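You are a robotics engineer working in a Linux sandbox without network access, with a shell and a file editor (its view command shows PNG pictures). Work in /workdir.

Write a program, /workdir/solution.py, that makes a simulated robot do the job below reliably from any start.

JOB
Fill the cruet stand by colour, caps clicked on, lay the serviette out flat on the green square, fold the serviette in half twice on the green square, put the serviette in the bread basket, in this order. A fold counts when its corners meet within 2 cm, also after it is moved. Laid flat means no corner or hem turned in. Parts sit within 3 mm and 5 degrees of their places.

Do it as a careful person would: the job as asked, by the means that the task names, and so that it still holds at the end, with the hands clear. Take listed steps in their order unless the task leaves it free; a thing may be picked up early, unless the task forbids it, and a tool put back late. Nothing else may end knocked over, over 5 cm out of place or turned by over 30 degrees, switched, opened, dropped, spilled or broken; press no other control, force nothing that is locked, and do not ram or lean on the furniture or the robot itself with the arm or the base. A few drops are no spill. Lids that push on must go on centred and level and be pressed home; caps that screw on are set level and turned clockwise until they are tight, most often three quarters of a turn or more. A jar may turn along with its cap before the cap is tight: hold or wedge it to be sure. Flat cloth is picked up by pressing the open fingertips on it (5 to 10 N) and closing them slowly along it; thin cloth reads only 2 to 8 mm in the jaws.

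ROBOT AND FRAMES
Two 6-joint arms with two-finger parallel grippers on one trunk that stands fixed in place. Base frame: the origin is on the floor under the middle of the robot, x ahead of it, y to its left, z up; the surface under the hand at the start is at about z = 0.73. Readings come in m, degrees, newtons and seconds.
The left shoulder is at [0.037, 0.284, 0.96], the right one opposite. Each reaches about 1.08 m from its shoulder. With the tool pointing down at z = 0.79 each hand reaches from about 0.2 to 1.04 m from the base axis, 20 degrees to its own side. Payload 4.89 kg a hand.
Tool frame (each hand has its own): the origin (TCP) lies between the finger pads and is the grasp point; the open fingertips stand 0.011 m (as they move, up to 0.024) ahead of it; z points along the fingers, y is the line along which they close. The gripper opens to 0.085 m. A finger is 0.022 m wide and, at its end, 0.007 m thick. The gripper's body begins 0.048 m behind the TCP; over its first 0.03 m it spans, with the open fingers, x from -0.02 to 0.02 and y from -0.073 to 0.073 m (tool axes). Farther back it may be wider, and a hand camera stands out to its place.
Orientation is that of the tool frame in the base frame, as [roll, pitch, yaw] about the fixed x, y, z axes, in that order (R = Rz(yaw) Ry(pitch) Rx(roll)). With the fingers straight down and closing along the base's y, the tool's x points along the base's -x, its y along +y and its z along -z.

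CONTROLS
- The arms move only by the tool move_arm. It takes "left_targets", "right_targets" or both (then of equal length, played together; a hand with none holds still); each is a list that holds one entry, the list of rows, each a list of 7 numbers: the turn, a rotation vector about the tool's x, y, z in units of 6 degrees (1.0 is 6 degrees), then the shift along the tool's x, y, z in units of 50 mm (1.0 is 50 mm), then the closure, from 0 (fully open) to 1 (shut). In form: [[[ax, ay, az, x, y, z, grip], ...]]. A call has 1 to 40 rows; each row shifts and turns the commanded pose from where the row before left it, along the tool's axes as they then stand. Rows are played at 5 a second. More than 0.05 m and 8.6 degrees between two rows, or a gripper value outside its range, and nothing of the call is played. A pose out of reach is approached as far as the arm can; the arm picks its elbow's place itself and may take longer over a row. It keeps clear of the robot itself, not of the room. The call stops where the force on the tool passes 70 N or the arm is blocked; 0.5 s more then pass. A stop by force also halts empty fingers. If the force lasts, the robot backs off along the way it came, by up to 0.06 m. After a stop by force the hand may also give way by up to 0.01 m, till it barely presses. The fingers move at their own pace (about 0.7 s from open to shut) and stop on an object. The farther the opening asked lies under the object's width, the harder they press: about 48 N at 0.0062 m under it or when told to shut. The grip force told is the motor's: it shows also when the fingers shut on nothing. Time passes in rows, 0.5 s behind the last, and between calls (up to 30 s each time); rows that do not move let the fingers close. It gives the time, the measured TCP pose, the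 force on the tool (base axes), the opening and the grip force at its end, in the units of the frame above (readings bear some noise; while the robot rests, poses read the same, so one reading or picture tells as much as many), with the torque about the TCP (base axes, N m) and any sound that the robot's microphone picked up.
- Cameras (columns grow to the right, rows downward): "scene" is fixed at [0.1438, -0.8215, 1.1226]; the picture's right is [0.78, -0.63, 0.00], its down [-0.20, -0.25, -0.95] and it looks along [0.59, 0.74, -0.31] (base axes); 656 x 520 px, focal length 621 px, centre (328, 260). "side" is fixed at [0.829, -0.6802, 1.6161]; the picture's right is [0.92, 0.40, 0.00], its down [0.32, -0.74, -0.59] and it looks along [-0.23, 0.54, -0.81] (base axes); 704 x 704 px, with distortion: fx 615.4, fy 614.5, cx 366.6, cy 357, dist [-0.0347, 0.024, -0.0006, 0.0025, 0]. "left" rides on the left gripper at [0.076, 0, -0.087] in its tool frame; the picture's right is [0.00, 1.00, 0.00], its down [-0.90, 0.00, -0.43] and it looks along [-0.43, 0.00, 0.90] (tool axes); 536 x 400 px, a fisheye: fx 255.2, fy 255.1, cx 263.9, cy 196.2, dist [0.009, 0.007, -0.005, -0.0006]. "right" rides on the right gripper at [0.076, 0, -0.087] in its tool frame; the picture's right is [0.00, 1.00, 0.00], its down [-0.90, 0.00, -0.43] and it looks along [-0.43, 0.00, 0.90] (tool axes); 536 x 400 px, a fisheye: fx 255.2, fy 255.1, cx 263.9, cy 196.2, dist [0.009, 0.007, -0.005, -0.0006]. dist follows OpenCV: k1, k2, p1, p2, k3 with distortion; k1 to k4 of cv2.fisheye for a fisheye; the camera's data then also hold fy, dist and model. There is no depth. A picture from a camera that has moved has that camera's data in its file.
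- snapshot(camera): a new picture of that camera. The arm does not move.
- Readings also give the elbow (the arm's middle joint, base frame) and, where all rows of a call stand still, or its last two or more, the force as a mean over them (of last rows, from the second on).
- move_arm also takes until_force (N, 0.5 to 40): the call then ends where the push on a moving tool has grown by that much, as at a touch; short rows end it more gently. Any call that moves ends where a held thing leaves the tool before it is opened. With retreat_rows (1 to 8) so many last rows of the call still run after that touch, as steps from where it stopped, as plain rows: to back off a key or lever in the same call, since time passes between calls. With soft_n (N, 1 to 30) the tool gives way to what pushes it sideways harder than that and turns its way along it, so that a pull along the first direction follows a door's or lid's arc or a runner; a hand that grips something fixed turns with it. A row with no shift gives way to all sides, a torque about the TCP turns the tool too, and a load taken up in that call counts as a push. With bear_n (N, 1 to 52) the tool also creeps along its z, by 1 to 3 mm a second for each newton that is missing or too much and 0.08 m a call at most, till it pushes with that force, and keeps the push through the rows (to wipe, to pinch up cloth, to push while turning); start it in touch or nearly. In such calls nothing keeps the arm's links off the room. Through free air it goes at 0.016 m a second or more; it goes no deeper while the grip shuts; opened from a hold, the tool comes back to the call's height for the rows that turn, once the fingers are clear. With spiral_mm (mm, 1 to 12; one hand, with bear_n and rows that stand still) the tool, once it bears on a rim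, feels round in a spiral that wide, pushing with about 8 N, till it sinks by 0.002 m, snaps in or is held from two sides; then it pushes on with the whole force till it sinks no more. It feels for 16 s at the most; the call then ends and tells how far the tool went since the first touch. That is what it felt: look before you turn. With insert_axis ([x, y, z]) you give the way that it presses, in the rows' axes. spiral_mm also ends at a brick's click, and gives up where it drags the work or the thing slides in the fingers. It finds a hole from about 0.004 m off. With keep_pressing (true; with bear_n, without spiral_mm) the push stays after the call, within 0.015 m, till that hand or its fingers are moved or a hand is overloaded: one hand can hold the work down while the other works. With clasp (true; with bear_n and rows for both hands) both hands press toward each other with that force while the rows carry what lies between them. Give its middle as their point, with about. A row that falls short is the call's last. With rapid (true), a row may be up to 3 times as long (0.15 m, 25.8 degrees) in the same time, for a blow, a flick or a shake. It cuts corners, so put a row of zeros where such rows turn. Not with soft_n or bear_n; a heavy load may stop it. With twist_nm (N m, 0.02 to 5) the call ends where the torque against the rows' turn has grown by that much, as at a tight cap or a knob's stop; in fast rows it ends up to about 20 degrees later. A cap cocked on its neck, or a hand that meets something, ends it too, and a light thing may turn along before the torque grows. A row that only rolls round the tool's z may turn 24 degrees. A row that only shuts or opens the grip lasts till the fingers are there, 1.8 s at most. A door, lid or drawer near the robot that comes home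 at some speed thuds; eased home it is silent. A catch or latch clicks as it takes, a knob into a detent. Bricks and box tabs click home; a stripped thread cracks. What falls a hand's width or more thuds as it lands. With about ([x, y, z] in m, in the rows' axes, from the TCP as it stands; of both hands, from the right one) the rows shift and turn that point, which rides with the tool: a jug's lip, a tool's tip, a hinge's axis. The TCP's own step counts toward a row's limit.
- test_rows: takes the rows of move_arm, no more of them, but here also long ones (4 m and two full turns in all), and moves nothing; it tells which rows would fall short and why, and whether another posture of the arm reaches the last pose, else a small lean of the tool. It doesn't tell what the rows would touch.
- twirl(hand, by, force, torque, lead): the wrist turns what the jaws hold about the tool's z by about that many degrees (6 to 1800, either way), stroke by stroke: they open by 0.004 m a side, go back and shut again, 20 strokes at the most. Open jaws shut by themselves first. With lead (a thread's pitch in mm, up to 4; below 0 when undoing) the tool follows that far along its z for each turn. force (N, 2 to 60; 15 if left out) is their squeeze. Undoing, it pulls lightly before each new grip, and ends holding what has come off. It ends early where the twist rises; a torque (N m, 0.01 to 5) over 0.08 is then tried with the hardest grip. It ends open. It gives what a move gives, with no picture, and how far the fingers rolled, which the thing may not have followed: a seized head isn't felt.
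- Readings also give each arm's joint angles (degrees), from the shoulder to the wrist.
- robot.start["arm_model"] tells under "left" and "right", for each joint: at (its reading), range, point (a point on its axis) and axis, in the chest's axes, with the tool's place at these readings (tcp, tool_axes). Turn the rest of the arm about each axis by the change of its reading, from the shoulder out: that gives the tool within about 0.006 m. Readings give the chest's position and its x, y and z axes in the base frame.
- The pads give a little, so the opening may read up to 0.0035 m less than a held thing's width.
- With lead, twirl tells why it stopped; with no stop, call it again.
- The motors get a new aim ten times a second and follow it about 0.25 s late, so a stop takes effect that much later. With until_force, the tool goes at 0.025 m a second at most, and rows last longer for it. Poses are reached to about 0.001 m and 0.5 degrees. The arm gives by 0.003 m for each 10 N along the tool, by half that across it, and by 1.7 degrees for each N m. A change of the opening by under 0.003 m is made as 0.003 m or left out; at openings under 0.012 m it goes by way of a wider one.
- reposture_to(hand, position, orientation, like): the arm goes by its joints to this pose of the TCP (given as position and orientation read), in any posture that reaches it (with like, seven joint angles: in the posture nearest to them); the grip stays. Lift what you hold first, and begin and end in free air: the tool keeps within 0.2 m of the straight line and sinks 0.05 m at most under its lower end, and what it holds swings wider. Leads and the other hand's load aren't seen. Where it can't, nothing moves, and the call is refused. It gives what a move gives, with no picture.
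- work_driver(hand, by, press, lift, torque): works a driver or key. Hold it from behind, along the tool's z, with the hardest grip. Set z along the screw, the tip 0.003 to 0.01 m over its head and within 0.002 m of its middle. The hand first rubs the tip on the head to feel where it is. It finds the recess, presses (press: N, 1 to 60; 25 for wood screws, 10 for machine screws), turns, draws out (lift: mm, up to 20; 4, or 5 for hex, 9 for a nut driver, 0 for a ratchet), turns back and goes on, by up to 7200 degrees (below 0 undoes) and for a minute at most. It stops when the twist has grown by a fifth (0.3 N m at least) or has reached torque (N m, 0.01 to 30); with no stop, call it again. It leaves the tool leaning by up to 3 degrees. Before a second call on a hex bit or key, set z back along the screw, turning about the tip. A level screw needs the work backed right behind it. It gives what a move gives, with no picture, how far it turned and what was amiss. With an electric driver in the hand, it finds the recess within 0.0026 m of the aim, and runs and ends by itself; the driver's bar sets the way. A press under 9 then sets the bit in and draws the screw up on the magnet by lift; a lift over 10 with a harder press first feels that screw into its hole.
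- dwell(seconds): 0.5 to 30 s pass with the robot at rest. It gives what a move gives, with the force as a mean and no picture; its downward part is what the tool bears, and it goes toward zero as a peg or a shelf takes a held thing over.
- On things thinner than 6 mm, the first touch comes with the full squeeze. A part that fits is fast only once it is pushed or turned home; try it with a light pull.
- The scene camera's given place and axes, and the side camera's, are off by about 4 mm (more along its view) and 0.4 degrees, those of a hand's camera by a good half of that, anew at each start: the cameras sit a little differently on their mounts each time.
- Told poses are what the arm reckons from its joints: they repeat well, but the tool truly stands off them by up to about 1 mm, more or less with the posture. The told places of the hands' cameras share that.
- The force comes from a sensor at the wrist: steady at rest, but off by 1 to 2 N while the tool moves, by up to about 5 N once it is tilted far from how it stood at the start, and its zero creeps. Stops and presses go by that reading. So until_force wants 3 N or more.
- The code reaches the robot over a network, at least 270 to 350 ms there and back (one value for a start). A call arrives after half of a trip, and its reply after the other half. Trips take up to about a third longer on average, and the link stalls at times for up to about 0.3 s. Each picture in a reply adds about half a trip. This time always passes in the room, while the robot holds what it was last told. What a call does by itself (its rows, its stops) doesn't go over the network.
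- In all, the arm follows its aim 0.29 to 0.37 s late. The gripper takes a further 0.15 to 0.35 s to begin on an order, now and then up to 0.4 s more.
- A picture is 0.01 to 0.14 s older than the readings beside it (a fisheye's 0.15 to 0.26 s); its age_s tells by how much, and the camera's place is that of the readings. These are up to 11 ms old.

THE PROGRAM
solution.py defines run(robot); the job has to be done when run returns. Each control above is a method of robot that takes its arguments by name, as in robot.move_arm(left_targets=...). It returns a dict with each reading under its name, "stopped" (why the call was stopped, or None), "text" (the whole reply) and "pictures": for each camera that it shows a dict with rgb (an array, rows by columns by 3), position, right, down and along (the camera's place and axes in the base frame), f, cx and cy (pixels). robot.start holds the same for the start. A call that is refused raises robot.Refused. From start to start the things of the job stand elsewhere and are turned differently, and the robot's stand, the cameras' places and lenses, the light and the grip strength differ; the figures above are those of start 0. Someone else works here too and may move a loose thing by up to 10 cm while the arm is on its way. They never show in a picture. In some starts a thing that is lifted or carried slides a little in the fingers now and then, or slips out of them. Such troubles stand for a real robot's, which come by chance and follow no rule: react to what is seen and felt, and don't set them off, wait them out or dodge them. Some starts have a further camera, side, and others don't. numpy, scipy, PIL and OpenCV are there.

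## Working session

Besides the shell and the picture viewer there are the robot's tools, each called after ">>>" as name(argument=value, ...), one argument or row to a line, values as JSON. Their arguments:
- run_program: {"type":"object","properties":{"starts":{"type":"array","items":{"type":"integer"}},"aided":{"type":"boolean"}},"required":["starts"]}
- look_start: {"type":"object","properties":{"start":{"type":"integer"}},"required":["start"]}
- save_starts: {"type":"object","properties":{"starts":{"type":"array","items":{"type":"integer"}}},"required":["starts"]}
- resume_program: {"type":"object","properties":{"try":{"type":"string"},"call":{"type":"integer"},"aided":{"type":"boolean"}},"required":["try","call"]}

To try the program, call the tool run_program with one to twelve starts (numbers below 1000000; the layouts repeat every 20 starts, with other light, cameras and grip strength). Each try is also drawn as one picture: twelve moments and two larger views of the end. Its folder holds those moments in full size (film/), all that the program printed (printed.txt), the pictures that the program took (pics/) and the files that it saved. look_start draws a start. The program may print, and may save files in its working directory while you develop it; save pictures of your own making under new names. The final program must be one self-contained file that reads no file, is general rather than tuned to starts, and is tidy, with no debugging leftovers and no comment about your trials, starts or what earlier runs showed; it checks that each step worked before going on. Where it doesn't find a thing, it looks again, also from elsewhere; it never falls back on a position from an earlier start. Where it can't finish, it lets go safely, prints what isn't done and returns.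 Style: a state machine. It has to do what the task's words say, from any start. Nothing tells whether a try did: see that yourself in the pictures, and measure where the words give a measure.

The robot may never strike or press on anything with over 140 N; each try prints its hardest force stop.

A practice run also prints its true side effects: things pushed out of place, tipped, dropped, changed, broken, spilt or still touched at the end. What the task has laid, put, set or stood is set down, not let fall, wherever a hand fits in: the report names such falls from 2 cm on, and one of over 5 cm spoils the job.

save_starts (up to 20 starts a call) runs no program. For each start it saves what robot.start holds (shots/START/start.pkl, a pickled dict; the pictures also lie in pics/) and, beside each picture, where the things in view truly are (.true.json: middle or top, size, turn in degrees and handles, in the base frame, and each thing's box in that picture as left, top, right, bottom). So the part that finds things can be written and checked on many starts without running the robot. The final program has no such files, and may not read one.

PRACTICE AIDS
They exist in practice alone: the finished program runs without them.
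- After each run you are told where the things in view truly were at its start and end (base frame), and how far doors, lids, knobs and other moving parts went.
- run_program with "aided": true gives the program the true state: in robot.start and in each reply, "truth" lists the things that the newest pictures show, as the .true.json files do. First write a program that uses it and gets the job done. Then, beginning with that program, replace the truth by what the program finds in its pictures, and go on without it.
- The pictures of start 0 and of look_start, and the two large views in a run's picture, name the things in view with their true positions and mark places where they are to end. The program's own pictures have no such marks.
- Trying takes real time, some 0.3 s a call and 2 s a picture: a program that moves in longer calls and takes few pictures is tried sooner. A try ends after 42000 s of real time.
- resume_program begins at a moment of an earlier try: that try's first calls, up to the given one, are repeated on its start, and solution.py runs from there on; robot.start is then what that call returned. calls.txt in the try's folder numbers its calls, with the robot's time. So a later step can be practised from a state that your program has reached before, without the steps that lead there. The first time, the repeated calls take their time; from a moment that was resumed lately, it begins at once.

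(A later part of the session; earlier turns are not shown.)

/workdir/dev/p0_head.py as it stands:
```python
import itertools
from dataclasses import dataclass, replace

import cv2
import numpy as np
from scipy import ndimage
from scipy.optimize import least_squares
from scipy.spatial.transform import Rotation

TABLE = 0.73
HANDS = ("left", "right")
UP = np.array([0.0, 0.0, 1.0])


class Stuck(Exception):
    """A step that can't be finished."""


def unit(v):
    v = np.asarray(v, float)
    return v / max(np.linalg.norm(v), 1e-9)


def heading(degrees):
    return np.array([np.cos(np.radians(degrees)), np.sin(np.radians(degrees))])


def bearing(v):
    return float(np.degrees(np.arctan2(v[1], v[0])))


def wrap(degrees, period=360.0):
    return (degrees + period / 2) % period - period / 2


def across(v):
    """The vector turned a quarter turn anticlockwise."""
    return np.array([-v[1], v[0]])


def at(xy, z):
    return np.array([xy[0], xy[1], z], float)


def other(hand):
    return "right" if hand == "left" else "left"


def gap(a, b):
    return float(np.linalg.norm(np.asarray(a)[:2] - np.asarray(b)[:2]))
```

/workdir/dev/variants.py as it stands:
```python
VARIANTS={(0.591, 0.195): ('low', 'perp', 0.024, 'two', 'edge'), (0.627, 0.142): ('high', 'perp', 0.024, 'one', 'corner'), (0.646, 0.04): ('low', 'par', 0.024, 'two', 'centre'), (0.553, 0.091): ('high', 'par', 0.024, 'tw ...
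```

```bash
cd /workdir; ls; ls dev; wc -l dev/*.py; cat dev/mk.sh
```

```text
dev
pics
runs
shots
solution.py
start0
base.py
cam.py
chk.sh
data.py
e1.py
e2.py
e3.py
e4.py
e5.py
e6.py
e7.py
fake.py
fake2.py
lab.py
lab2.py
lab3.py
looks.py
mk.sh
old_p7.py
p0_head.py
p1_motion.py
p2_vision.py
p3_cloth_vision.py
p4_green.py
p7_cloth.py
show.py
signed.py
spy.py
sumry.py
t_corner.py
v9.py
variants.py
    60 dev/base.py
    33 dev/cam.py
     7 dev/data.py
    16 dev/e1.py
    78 dev/e2.py
   150 dev/e3.py
    24 dev/e4.py
    18 dev/e5.py
    13 dev/e6.py
    22 dev/e7.py
    21 dev/fake.py
    30 dev/fake2.py
    93 dev/lab.py
    39 dev/lab2.py
    20 dev/lab3.py
     7 dev/looks.py
   322 dev/old_p7.py
    52 dev/p0_head.py
   187 dev/p1_motion.py
   129 dev/p2_vision.py
   136 dev/p3_cloth_vision.py
    47 dev/p4_green.py
   365 dev/p7_cloth.py
     8 dev/show.py
    16 dev/signed.py
    21 dev/spy.py
    12 dev/sumry.py
    14 dev/t_corner.py
     7 dev/v9.py
     1 dev/variants.py
  1948 total
#!/bin/bash
cd /workdir; cat dev/p0_head.py dev/p1_motion.py dev/p2_vision.py dev/p3_cloth_vision.py dev/p4_green.py dev/p7_cloth.py dev/spy.py dev/variants.py dev/lab2.py "$@" > solution.py
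```

```bash
cd /workdir/dev; cat p0_head.py p1_motion.py p2_vision.py
```

```text
import itertools
from dataclasses import dataclass, replace

import cv2
import numpy as np
from scipy import ndimage
from scipy.optimize import least_squares
from scipy.spatial.transform import Rotation

TABLE = 0.73
HANDS = ("left", "right")
UP = np.array([0.0, 0.0, 1.0])


class Stuck(Exception):
    """A step that can't be finished."""


def unit(v):
    v = np.asarray(v, float)
    return v / max(np.linalg.norm(v), 1e-9)


def heading(degrees):
    return np.array([np.cos(np.radians(degrees)), np.sin(np.radians(degrees))])


def bearing(v):
    return float(np.degrees(np.arctan2(v[1], v[0])))


def wrap(degrees, period=360.0):
    return (degrees + period / 2) % period - period / 2


def across(v):
    """The vector turned a quarter turn anticlockwise."""
    return np.array([-v[1], v[0]])


def at(xy, z):
    return np.array([xy[0], xy[1], z], float)


def other(hand):
    return "right" if hand == "left" else "left"


def gap(a, b):
    return float(np.linalg.norm(np.asarray(a)[:2] - np.asarray(b)[:2]))


# ---------------------------------------------------------------- arms

FULL_OPEN = 0.085
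SHUT_TIP = 0.024            # the shut fingertips stand this far ahead of the TCP
LINK = 0.057                # the fingers swing on links this long
ARM_REACH = 0.805           # shoulder to first wrist joint, elbow a little bent
TRAVEL = TABLE + 0.15       # fingertips at this height pass over everything on the table
OUT_OF_REACH = "out of reach"
GIVE = 0.00045              # m that the aim lies beyond the tool for each N of push


@dataclass(frozen=True)
class Pose:
    """A hand's pose: fingers down, turned by yaw, then pointing lean degrees towards x and y."""
    p: np.ndarray
    yaw: float = 0.0
    lean: tuple = (0.0, 0.0)
    opening: float = FULL_OPEN

    @property
    def axes(self):
        tilt = Rotation.from_rotvec([self.lean[1], -self.lean[0], 0], degrees=True)
        return (tilt * Rotation.from_euler("yz", [180, self.yaw], degrees=True)).as_matrix()

    @property
    def tip(self):
        """The point midway between the fingertips, at the height of their lowest edge."""
        axes, half = self.axes, self.opening / 2
        ahead = SHUT_TIP - LINK + np.sqrt(LINK ** 2 - (half - 0.005) ** 2)
        return self.p + ahead * axes[:, 2] - (0.011 * abs(axes[2, 0]) + (half + 0.007) * abs(axes[2, 1])) * UP

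    def tip_at(self, point):
        return replace(self, p=self.p + point - self.tip)

    def shifted(self, by):
        return replace(self, p=self.p + by)

    def raised(self, by):
        return self.shifted(by * UP)

    def to(self, xy, z):
        return replace(self, p=at(xy, z))

    def opened(self, opening):
        return replace(self, opening=opening)

    def spread(self, opening):
        """Another opening, with the fingertips kept at their height."""
        return self.opened(opening).tip_at(self.tip)

    def blend(self, other, s):
        mix = lambda a, b: np.asarray(a) * (1 - s) + np.asarray(b) * s
        return Pose(mix(self.p, other.p), float(mix(self.yaw, other.yaw)),
                    tuple(mix(self.lean, other.lean)), float(mix(self.opening, other.opening)))


class Arms:
    """Keeps the commanded poses and turns waypoints into rows."""

    def __init__(self, robot):
        self.robot = robot
        self.reply = robot.start
        chest = np.array(robot.start["chest position"])
        self.base = {h: chest + robot.start["arm_model"][h]["point"][0] for h in HANDS}
        self.aim = {}
        for h in HANDS:
            holding = robot.start[h + "_grip_force"] > 5
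            self.aim[h] = Pose(np.zeros(3), opening=0.0 if holding else min(self.width(h), FULL_OPEN))
            self.aim[h] = self.measured(h)

    def width(self, hand):
        return self.reply[hand + "_grip_width"]

    def force(self, hand):
        return np.array(self.reply[hand + "_ft_force"])

    def measured(self, hand):
        axes = Rotation.from_euler("xyz", self.reply[hand + "_orientation"], degrees=True).as_matrix()
        lean = unit(axes[:2, 2]) * np.degrees(np.arccos(np.clip(-axes[2, 2], -1, 1)))
        upright = Rotation.from_rotvec([-lean[1], lean[0], 0], degrees=True).as_matrix() @ axes
        aim = self.aim[hand]
        yaw = aim.yaw + wrap(bearing(-upright[:2, 0]) - aim.yaw)
        return Pose(np.array(self.reply[hand + "_position"]), yaw, tuple(lean), aim.opening)

    def wrist(self, hand, pose):
        """The arm's bearing, its first wrist joint and that joint's distance from the shoulder."""
        z = pose.axes[:, 2]
        centre = pose.p - 0.242 * z - self.base[hand]
        side = 1 if hand == "left" else -1
        turn = bearing(centre) + side * np.degrees(np.arcsin(min(0.134 / np.hypot(*centre[:2]), 1)))
        out = at(heading(turn), 0)
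        radial = out @ centre * out + centre[2] * UP - 0.1 * unit(-z[2] * out + z @ out * UP)
        return turn, self.base[hand] + radial, float(np.linalg.norm(radial))

    def reaches(self, hand, pose):
        turn, _, stretch = self.wrist(hand, pose)
        return 0.2 < stretch < ARM_REACH and abs(pose.yaw - turn) < 160

    def within_reach(self, hand, pose, way=None):
        """The pose with the least added lean (along way, else away from the base) that the arm reaches."""
        way = unit((pose.p - self.base[hand])[:2] if way is None else way)
        for extra in range(0, 46, 2):
            leaning = replace(pose, lean=tuple(np.array(pose.lean) + extra * way)).tip_at(pose.tip)
            if self.wrist(hand, leaning)[2] < ARM_REACH:
                break
        return leaning

    def paths(self, legs, step, turn, rows=1):
        """For each hand the poses, row by row, that lead through its waypoints in step with the other's."""
        legs = {h: list(v) if isinstance(v, (list, tuple)) else [v] for h, v in legs.items()}
        paths = {h: [self.aim[h]] for h in legs}
        for i in range(max(map(len, legs.values()))):
            ends = {h: (paths[h][-1], v[min(i, len(v) - 1)]) for h, v in legs.items()}
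            count = max(max(rows, np.linalg.norm(b.p - a.p) / step, np.hypot(b.yaw - a.yaw, gap(b.lean, a.lean)) / turn)
                        for a, b in ends.values())
            count = int(np.ceil(count - 1e-6))
            for h, (a, b) in ends.items():
                paths[h] += [a.blend(b, (k + 1) / count) for k in range(count)]
        return paths

    def targets(self, paths):
        return {h + "_targets": [[self.row(a, b) for a, b in zip(path, path[1:])]] for h, path in paths.items()}

    def can_go(self, **legs):
        """Whether the arms get through these waypoints without meeting their limits or the robot."""
        if not all(self.reaches(h, pose) for h, poses in legs.items() for pose in poses):
            return False
        paths = {h: path[:41] for h, path in self.paths(legs, 0.2, 40).items()}
        return "fall short" not in self.robot.test_rows(**self.targets(paths))["text"]

    def move(self, legs, step=0.045, rows=1, **options):
        """Moves each hand in legs through its pose or list of poses; returns why it stopped, or None."""
        paths = self.paths(legs, step, 8.0, rows)
        while True:
            pieces = {h: path[:41] for h, path in paths.items()}
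            self.reply = self.robot.move_arm(**self.targets(pieces), **options)
            for h, path in pieces.items():
                self.settle(h, path, options)
            rest = {h: path[41:] for h, path in paths.items()}
            if self.reply["stopped"] or not any(rest.values()):
                return self.reply["stopped"] or (OUT_OF_REACH if OUT_OF_REACH in self.reply["text"] else None)
            paths = self.paths(rest, 0.049, 8.5)

    @staticmethod
    def row(a, b):
        turn = Rotation.from_matrix(a.axes.T @ b.axes).as_rotvec(degrees=True) / 6
        shift = a.axes.T @ (b.p - a.p) / 0.05
        return [*map(float, turn), *map(float, shift), float(np.clip(1 - b.opening / FULL_OPEN, 0, 1))]

    def settle(self, hand, path, options):
        """Works out where the commanded pose lies after a call."""
        self.aim[hand] = path[-1]
        now = self.measured(hand)
        if self.reply["stopped"]:
            nearest = min(reversed(path), key=lambda pose: np.linalg.norm(pose.p - now.p))
            self.aim[hand] = replace(nearest, p=now.p) if "until_force" in options else now.opened(nearest.opening)
        elif f"{hand} hand {OUT_OF_REACH}" in self.reply["text"]:
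            self.aim[hand] = now
        elif "bear_n" in options:
            z = path[-1].axes[:, 2]
            sunk = (now.p - path[-1].p) @ z - GIVE * (self.force(hand) @ z)
            self.aim[hand] = path[-1].shifted(sunk * z)
        elif np.linalg.norm(now.p - path[-1].p) > 0.0015 and np.linalg.norm(self.force(hand)) < 4:
            self.aim[hand] = replace(path[-1], p=now.p)

    def heard(self):
        return str(self.reply.get("heard") or "")

    def rise(self, hands, by, step=0.03):
        return self.move({h: self.aim[h].raised(by) for h in hands}, step)

    def over(self, hand, pose):
        """The waypoints that lead up, across above everything on the table, and down to the pose."""
        aim = self.aim[hand]
        lifted = lambda q: q.raised(max(TRAVEL - q.tip[2], 0))
        return [lifted(aim), self.within_reach(hand, lifted(pose)), pose]

    def parked(self, hand):
        side = 1 if hand == "left" else -1
        return Pose(at(self.base[hand][:2] + [0.42, 0.12 + 0.08 * side], TABLE + 0.33), -45.0 * side, opening=0.04)

    def park(self, hand):
        if np.linalg.norm(self.aim[hand].p - self.parked(hand).p) > 0.02:
            self.move({hand: self.over(hand, self.parked(hand))})



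# ---------------------------------------------------------------- pictures

CAMERA_AT = np.array([0.076, 0.0, -0.087])      # a hand's camera in its tool frame
CLEAR_ROWS = 222                                # rows below this show the hand's own fingers


class View:
    """One picture from a hand's fisheye camera; mount is a correction of the camera's told place."""

    def __init__(self, picture, mount=np.zeros(6)):
        self.picture = picture
        self.rgb = np.ascontiguousarray(picture["rgb"])
        told = np.array([picture[k] for k in ("right", "down", "along")], float).T
        told = Rotation.from_matrix(told).as_matrix()
        self.axes = told @ Rotation.from_rotvec(mount[:3]).as_matrix()
        self.eye = np.array(picture["position"], float) + told @ mount[3:]
        self.focal = np.array([picture["f"], picture["fy"]])
        self.middle = np.array([picture["cx"], picture["cy"]])

    def bent(self, angle):
        k, square = self.picture["dist"], angle * angle
        return angle * (1 + square * (k[0] + square * (k[1] + square * (k[2] + square * k[3]))))

    def pixels(self, points):
        local = (points - self.eye) @ self.axes
        off = np.maximum(np.hypot(local[..., 0], local[..., 1]), 1e-9)
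        return local[..., :2] * (self.bent(np.arctan2(off, local[..., 2])) / off)[..., None] * self.focal + self.middle

    def points(self, pixels, z):
        """Where the rays through the pixels meet the level z."""
        flat = (pixels - self.middle) / self.focal
        off = np.maximum(np.linalg.norm(flat, axis=-1), 1e-9)
        angle = off
        for _ in range(4):
            angle = angle + off - self.bent(angle)
        rays = np.concatenate([flat * (np.sin(angle) / off)[..., None], np.cos(angle)[..., None]], -1) @ self.axes.T
        return self.eye[:2] + rays[..., :2] * ((z - self.eye[2]) / rays[..., 2])[..., None]


def tones(rgb):
    """Log green over red, log blue over green and log green."""
    level = np.log(rgb + 4.0)
    return np.stack([level[..., 1] - level[..., 0], level[..., 2] - level[..., 1], level[..., 1]], -1)


class Plan:
    """A view redrawn as a map of one level; its tones are taken relative to the table's wood."""

    def __init__(self, view, centre, half, z=TABLE + 0.001, cell=0.001):
        count = int(2 * half / cell)
        self.view, self.cell, self.origin = view, cell, np.asarray(centre[:2]) - cell * (count - 1) / 2
        self.xy = self.origin + cell * np.moveaxis(np.indices((count, count)), 0, -1)
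        uv = view.pixels(np.dstack([self.xy, np.full((count, count), z)])).astype(np.float32)
        self.rgb = cv2.remap(view.rgb, uv[..., 0], uv[..., 1], cv2.INTER_CUBIC).astype(np.float32)
        self.seen = (uv[..., 1] > 2) & (uv[..., 1] < CLEAR_ROWS) & (np.linalg.norm(uv - view.middle, axis=-1) < 245)
        tone = tones(cv2.GaussianBlur(self.rgb, (0, 0), 0.0012 / cell)) - self.wood(view)
        self.green, self.blue, self.light = np.moveaxis(tone, -1, 0)

    @staticmethod
    def wood(view):
        tone = tones(cv2.blur(view.rgb[:CLEAR_ROWS], (3, 3))[::2, ::2].astype(np.float32)).reshape(-1, 3)
        like = tone[(tone[:, 0] > -0.38) & (tone[:, 0] < -0.13) & (tone[:, 1] > -0.52) & (tone[:, 1] < -0.13)
                    & (tone[:, 2] > 4.0)]
        return np.median(like, 0) if len(like) > 200 else np.array([-0.24, -0.32, 4.9])

    def sample(self, layer, points):
        cells = (np.asarray(points) - self.origin) / self.cell
        return ndimage.map_coordinates(layer.astype(np.float32), np.moveaxis(np.atleast_2d(cells), -1, 0), order=1)

    def tidy(self, mask, close, thin):
        disc = lambda size: cv2.getStructuringElement(cv2.MORPH_ELLIPSE, (int(size / self.cell) | 1,) * 2)
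        mask = cv2.morphologyEx((mask & self.seen).astype(np.uint8), cv2.MORPH_CLOSE, disc(close))
        return cv2.morphologyEx(mask, cv2.MORPH_OPEN, disc(thin)) > 0

    @staticmethod
    def best_patch(mask, weight):
        labels, count = ndimage.label(mask)
        if not count:
            return mask
        return ndimage.binary_fill_holes(labels == 1 + np.argmax(ndimage.sum(weight, labels, range(1, count + 1))))

    def outline(self, mask):
        """The edge of a patch, anticlockwise, with a point to each millimetre."""
        edge = max(cv2.findContours(mask.astype(np.uint8), cv2.RETR_EXTERNAL, cv2.CHAIN_APPROX_NONE)[0], key=len)
        edge = ndimage.gaussian_filter1d(edge[:, 0, ::-1] * self.cell + self.origin, 1.0, axis=0, mode="wrap")
        if np.sum(edge[:, 0] * np.roll(edge[:, 1], -1) - edge[:, 1] * np.roll(edge[:, 0], -1)) < 0:
            edge = edge[::-1]
        run = np.r_[0, np.cumsum(np.linalg.norm(np.diff(edge, axis=0), axis=1))]
        return np.stack([np.interp(np.arange(0, run[-1], 0.001), run, edge[:, k]) for k in (0, 1)], -1)


class Eyes:
    """Takes pictures with the hands' cameras and learns how each truly sits on its hand."""

    def __init__(self, arms):
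        self.arms = arms
        self.mount = {h: np.zeros(6) for h in HANDS}

    def take(self, hand):
        return View(self.arms.robot.snapshot(camera=hand)["pictures"][hand], self.mount[hand])

    def viewpoint(self, hand, xy, height, yaw=0.0):
        """The pose whose picture has xy amid its clear part, from as straight above as the arm reaches."""
        way = unit(xy - self.arms.base[hand][:2])
        for slant in range(0, 41, 2):
            pose = Pose(np.zeros(3), yaw, tuple(slant * way - 7 * heading(yaw)))
            back, up = height * heading(90 - slant)
            pose = pose.shifted(at(xy - back * way, TABLE + up) - pose.axes @ CAMERA_AT)
            if self.arms.wrist(hand, pose)[2] < ARM_REACH:
                break
        return pose

    def look(self, hand, xy, height, yaw=0.0):
        arms, pose = self.arms, self.viewpoint(hand, xy, height, yaw)
        arms.park(other(hand))
        arms.move({hand: arms.over(hand, pose) + [pose]})
        return self.take(hand)

    def calibrate(self, hand, sightings, misfit, guess):
        """Fits the camera's mount and a landmark's figures to (view, pixels, label) sightings of that landmark."""
        def residuals(x):
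            errors = [misfit(x[6:], View(view.picture, x[:6]), pixels, label).ravel() for view, pixels, label in sightings]
            return np.concatenate([e / (0.0003 * np.sqrt(len(e))) for e in errors] + [x[:3] / 0.005, x[3:6] / 0.003])

        fit = least_squares(residuals, np.r_[self.mount[hand], guess], x_scale=0.001, loss="soft_l1")
        self.mount[hand] = fit.x[:6]
        return fit.x[6:]
```

```bash
cd /workdir/dev; cat p3_cloth_vision.py p4_green.py
```

```text
# ---------------------------------------------------------------- finding the serviette

SIDE = 0.294                # the serviette's side
CHECK = 0.039               # the pitch of its white lines
MARGINS = (0.023, 0.033)    # from a hem to the first white line, on opposite sides


@dataclass
class Corner:
    """A corner of the cloth's outline; ahead and behind lead along its hems, anticlockwise and clockwise."""
    tip: np.ndarray
    ahead: np.ndarray
    behind: np.ndarray
    blunt: float
    margins: tuple = (0.0, 0.0)
    match: float = 0.0
    height: float = 0.0

    @property
    def inward(self):
        return unit(self.ahead + self.behind)


class Cloth:
    """The serviette as seen from above: its patch, its outline and those of its own corners that lie free."""

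    def __init__(self, plan, second=None):
        self.plan = plan
        yellow = (plan.blue < -0.3) & (plan.green > 0) & (plan.green < 0.27)
        like = (plan.green - 0.2 * plan.blue > 0.085) & (plan.green < 0.34) & ((plan.blue < -0.12) | (plan.light > 0.05))
        self.mask = plan.best_patch(plan.tidy(like, 0.005, 0.005), yellow)
        self.area = self.mask.sum() * plan.cell ** 2
        self.found = (self.mask & yellow).sum() * plan.cell ** 2 > 0.002
        self.corners = []
        if not self.found:
            return
        self.points = plan.xy[self.mask]
        self.centre = self.points.mean(0)
        self.whole = plan.seen[ndimage.binary_dilation(self.mask, iterations=3)].all()
        self.outline = plan.outline(self.mask)
        self.wedges = list(self.find_wedges())
        for corner in self.wedges:
            self.read_pattern(corner)
            if second is not None:
                corner.height = self.height_at(corner, second)
        self.corners = [c for c in self.wedges if c.match > 0.7 and c.height < 0.008 and c.blunt < 0.007]

    def find_wedges(self):
        """Places where two straight stretches of the outline meet at about a right angle."""
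        edge, span = self.outline, np.arange(8, 41)
        index = np.arange(len(edge))[:, None]
        sides = []
        for sign in (1, -1):
            stretch = edge[(index + sign * span) % len(edge)]
            middle = stretch.mean(1)
            way = np.einsum("k,ikj->ij", span - span.mean(), stretch)
            way /= np.linalg.norm(way, axis=1, keepdims=True)
            normal = np.stack([-way[:, 1], way[:, 0]], -1)
            sides.append((middle, way, np.einsum("ikj,ij->ik", stretch - middle[:, None], normal).std(1)))
        (a, ahead, rough_a), (b, behind, rough_b) = sides
        sine = ahead[:, 0] * behind[:, 1] - ahead[:, 1] * behind[:, 0]
        along = ((b - a)[:, 0] * behind[:, 1] - (b - a)[:, 1] * behind[:, 0]) / np.maximum(sine, 0.1)
        tips = a + along[:, None] * ahead
        blunt = np.linalg.norm(tips - edge, axis=1)
        cost = np.where(sine > 0.88, blunt + 3 * (rough_a + rough_b), 1.0)
        for i in np.flatnonzero((cost == ndimage.minimum_filter1d(cost, 41, mode="wrap")) & (cost < 0.016)):
            yield Corner(tips[i], ahead[i], behind[i], blunt[i])

    def read_pattern(self, corner):
        """Compares the corner's print with that of the cloth's own corners."""
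        steps = np.arange(0.005, 0.048, 0.0015)
        from_ahead, from_behind = np.meshgrid(steps, steps, indexing="ij")
        grid = corner.tip + from_behind[..., None] * corner.ahead + from_ahead[..., None] * corner.behind
        white = self.plan.sample(self.plan.blue, grid)
        white = unit((white - white.mean()).ravel())
        tried = [m + d for m in MARGINS for d in (-0.003, -0.0015, 0, 0.0015, 0.003)]
        for one, two in itertools.product(tried, tried):
            lines = np.exp(-((from_ahead - one) / 0.005) ** 2) + np.exp(-((from_behind - two) / 0.005) ** 2)
            match = white @ unit((lines - lines.mean()).ravel())
            if match > corner.match:
                corner.match, corner.margins = match, (one, two)

    def height_at(self, corner, second):
        """The corner's height over the table, from its shift between two views."""
        steps = np.arange(-0.004, 0.04, 0.0015)
        grid = corner.tip + steps[:, None, None] * corner.ahead + steps[None, :, None] * corner.behind
        eye = self.plan.view.eye
        if second.sample(second.seen, grid).min() < 0.5:
            return 0.0
        look = lambda plan, where: np.stack([plan.sample(t, where) for t in (plan.green, plan.blue)])
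        here, heights = look(self.plan, grid), np.arange(-0.004, 0.035, 0.001)
        unlike = [(look(second, grid + (eye - second.view.eye)[:2] * h / (eye[2] - TABLE - h)) - here).std((1, 2)).sum()
                  for h in heights]
        return float(heights[np.argmin(unlike)])

    @property
    def open(self):
        """Whether all four corners lie free and nearly as far apart as on the flat cloth."""
        tips = np.array([c.tip for c in self.corners]).reshape(-1, 2)
        sides = np.linalg.norm(tips - np.roll(tips, 1, 0), axis=1)
        return len(tips) == 4 and sides.min() > 0.88 * SIDE and self.area > 0.9 * SIDE ** 2

    @property
    def flat(self):
        """Whether it lies as a full square with no corner or hem turned in."""
        if not self.open:
            return False
        tips, ideal = self.squared()
        square = Square(ideal.mean(0), bearing(ideal[1] - ideal[0]), (SIDE, SIDE))
        return (self.area > 0.98 * SIDE ** 2 and np.linalg.norm(tips - ideal, axis=1).max() < 0.008
                and square.outside(self.outline).min() > -0.008)

    def squared(self):
        """The four corners, and those of the true square that lies closest to them."""
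        tips = np.array([c.tip for c in self.corners])
        middle = tips.mean(0)
        turn = bearing(sum(heading(bearing(tip - middle) - 90 * k) for k, tip in enumerate(tips)))
        return tips, np.array([middle + SIDE / np.sqrt(2) * heading(turn + 90 * k) for k in range(4)])

    def box(self):
        """The rectangle whose sides run along the outline."""
        shape = lambda x: Square(x[:2], np.degrees(x[2]), x[3:])
        around = Square.around(self.outline)
        guess = [*around.centre, np.radians(around.turn), *(around.size - 0.004)]
        return shape(least_squares(lambda x: shape(x).outside(self.outline), guess, loss="soft_l1", f_scale=0.002).x)

    def hems(self):
        """Pairs of free corners that belong to the same hem, in anticlockwise order."""
        for a, b in itertools.permutations(self.corners, 2):
            way = unit(b.tip - a.tip)
            aligned = min(a.ahead @ way, -b.behind @ way) > 0.78
            same_print = abs(a.margins[0] - b.margins[1]) < 0.0065 and abs(a.margins[1] - b.margins[0]) > 0.0025
            if aligned and same_print and 0.10 < gap(a.tip, b.tip) < SIDE + 0.015:
                yield a, b


# ---------------------------------------------------------------- finding the green square

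class Square:
    """A level rectangle: its middle, its turn and its sides along and across that turn."""

    def __init__(self, centre, turn, size):
        self.centre, self.turn, self.size = np.array(centre, float), float(turn), np.array(size, float)
        self.axes = np.array([heading(turn), heading(turn + 90)])

    @classmethod
    def around(cls, points):
        centre, size, turn = cv2.minAreaRect(np.float32(points * 1000))
        size = size if abs(wrap(turn, 180)) < 45 else size[::-1]
        return cls(np.array(centre) / 1000, wrap(turn, 90), np.array(size) / 1000)

    def point(self, along, aside):
        return self.centre + np.array([along, aside]) @ self.axes

    def outside(self, points):
        """How far points lie outside the rectangle; below zero inside it."""
        return (np.abs((points - self.centre) @ self.axes.T) - self.size / 2).max(-1)


def green_patch(plan):
    like = (plan.green > 0.34) & (plan.green < 0.75) & (plan.blue > -0.08) & (plan.blue < 0.36)
    mask = plan.tidy(like, 0.006, 0.02)
    return plan.best_patch(mask, mask)


def green_edges(view, square):
    """The pixels at which the square's green gives way to wood."""
    plan = Plan(view, square.centre, 0.3, TABLE)
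    steps, found = np.arange(-0.014, 0.0141, 0.0005), []
    for quarter in range(4):
        out = heading(square.turn + 90 * quarter)
        for aside in np.linspace(-0.43, 0.43, 24) * square.size.mean():
            line = square.centre + aside * across(out) + (square.size[quarter % 2] / 2 + steps)[:, None] * out
            tone = plan.sample(plan.green, line)
            inner, outer = tone[:8].mean(), tone[-8:].mean()
            if plan.sample(plan.seen, line).min() > 0.5 and inner > 0.34 and abs(outer) < 0.07:
                red = plan.sample(plan.rgb[..., 0], line)
                share = np.clip((red - red[-8:].mean()) / (red[:8].mean() - red[-8:].mean()), -0.2, 1.2)
                rough = int(np.clip(np.sum(tone > (inner + outer) / 2), 10, len(steps) - 10))
                found.append(line[0] + out * 0.0005 * (rough - 10.5 + share[rough - 10:rough + 10].sum()))
    return view.pixels(np.c_[np.reshape(found, (-1, 2)), np.full(len(found), TABLE)])
```

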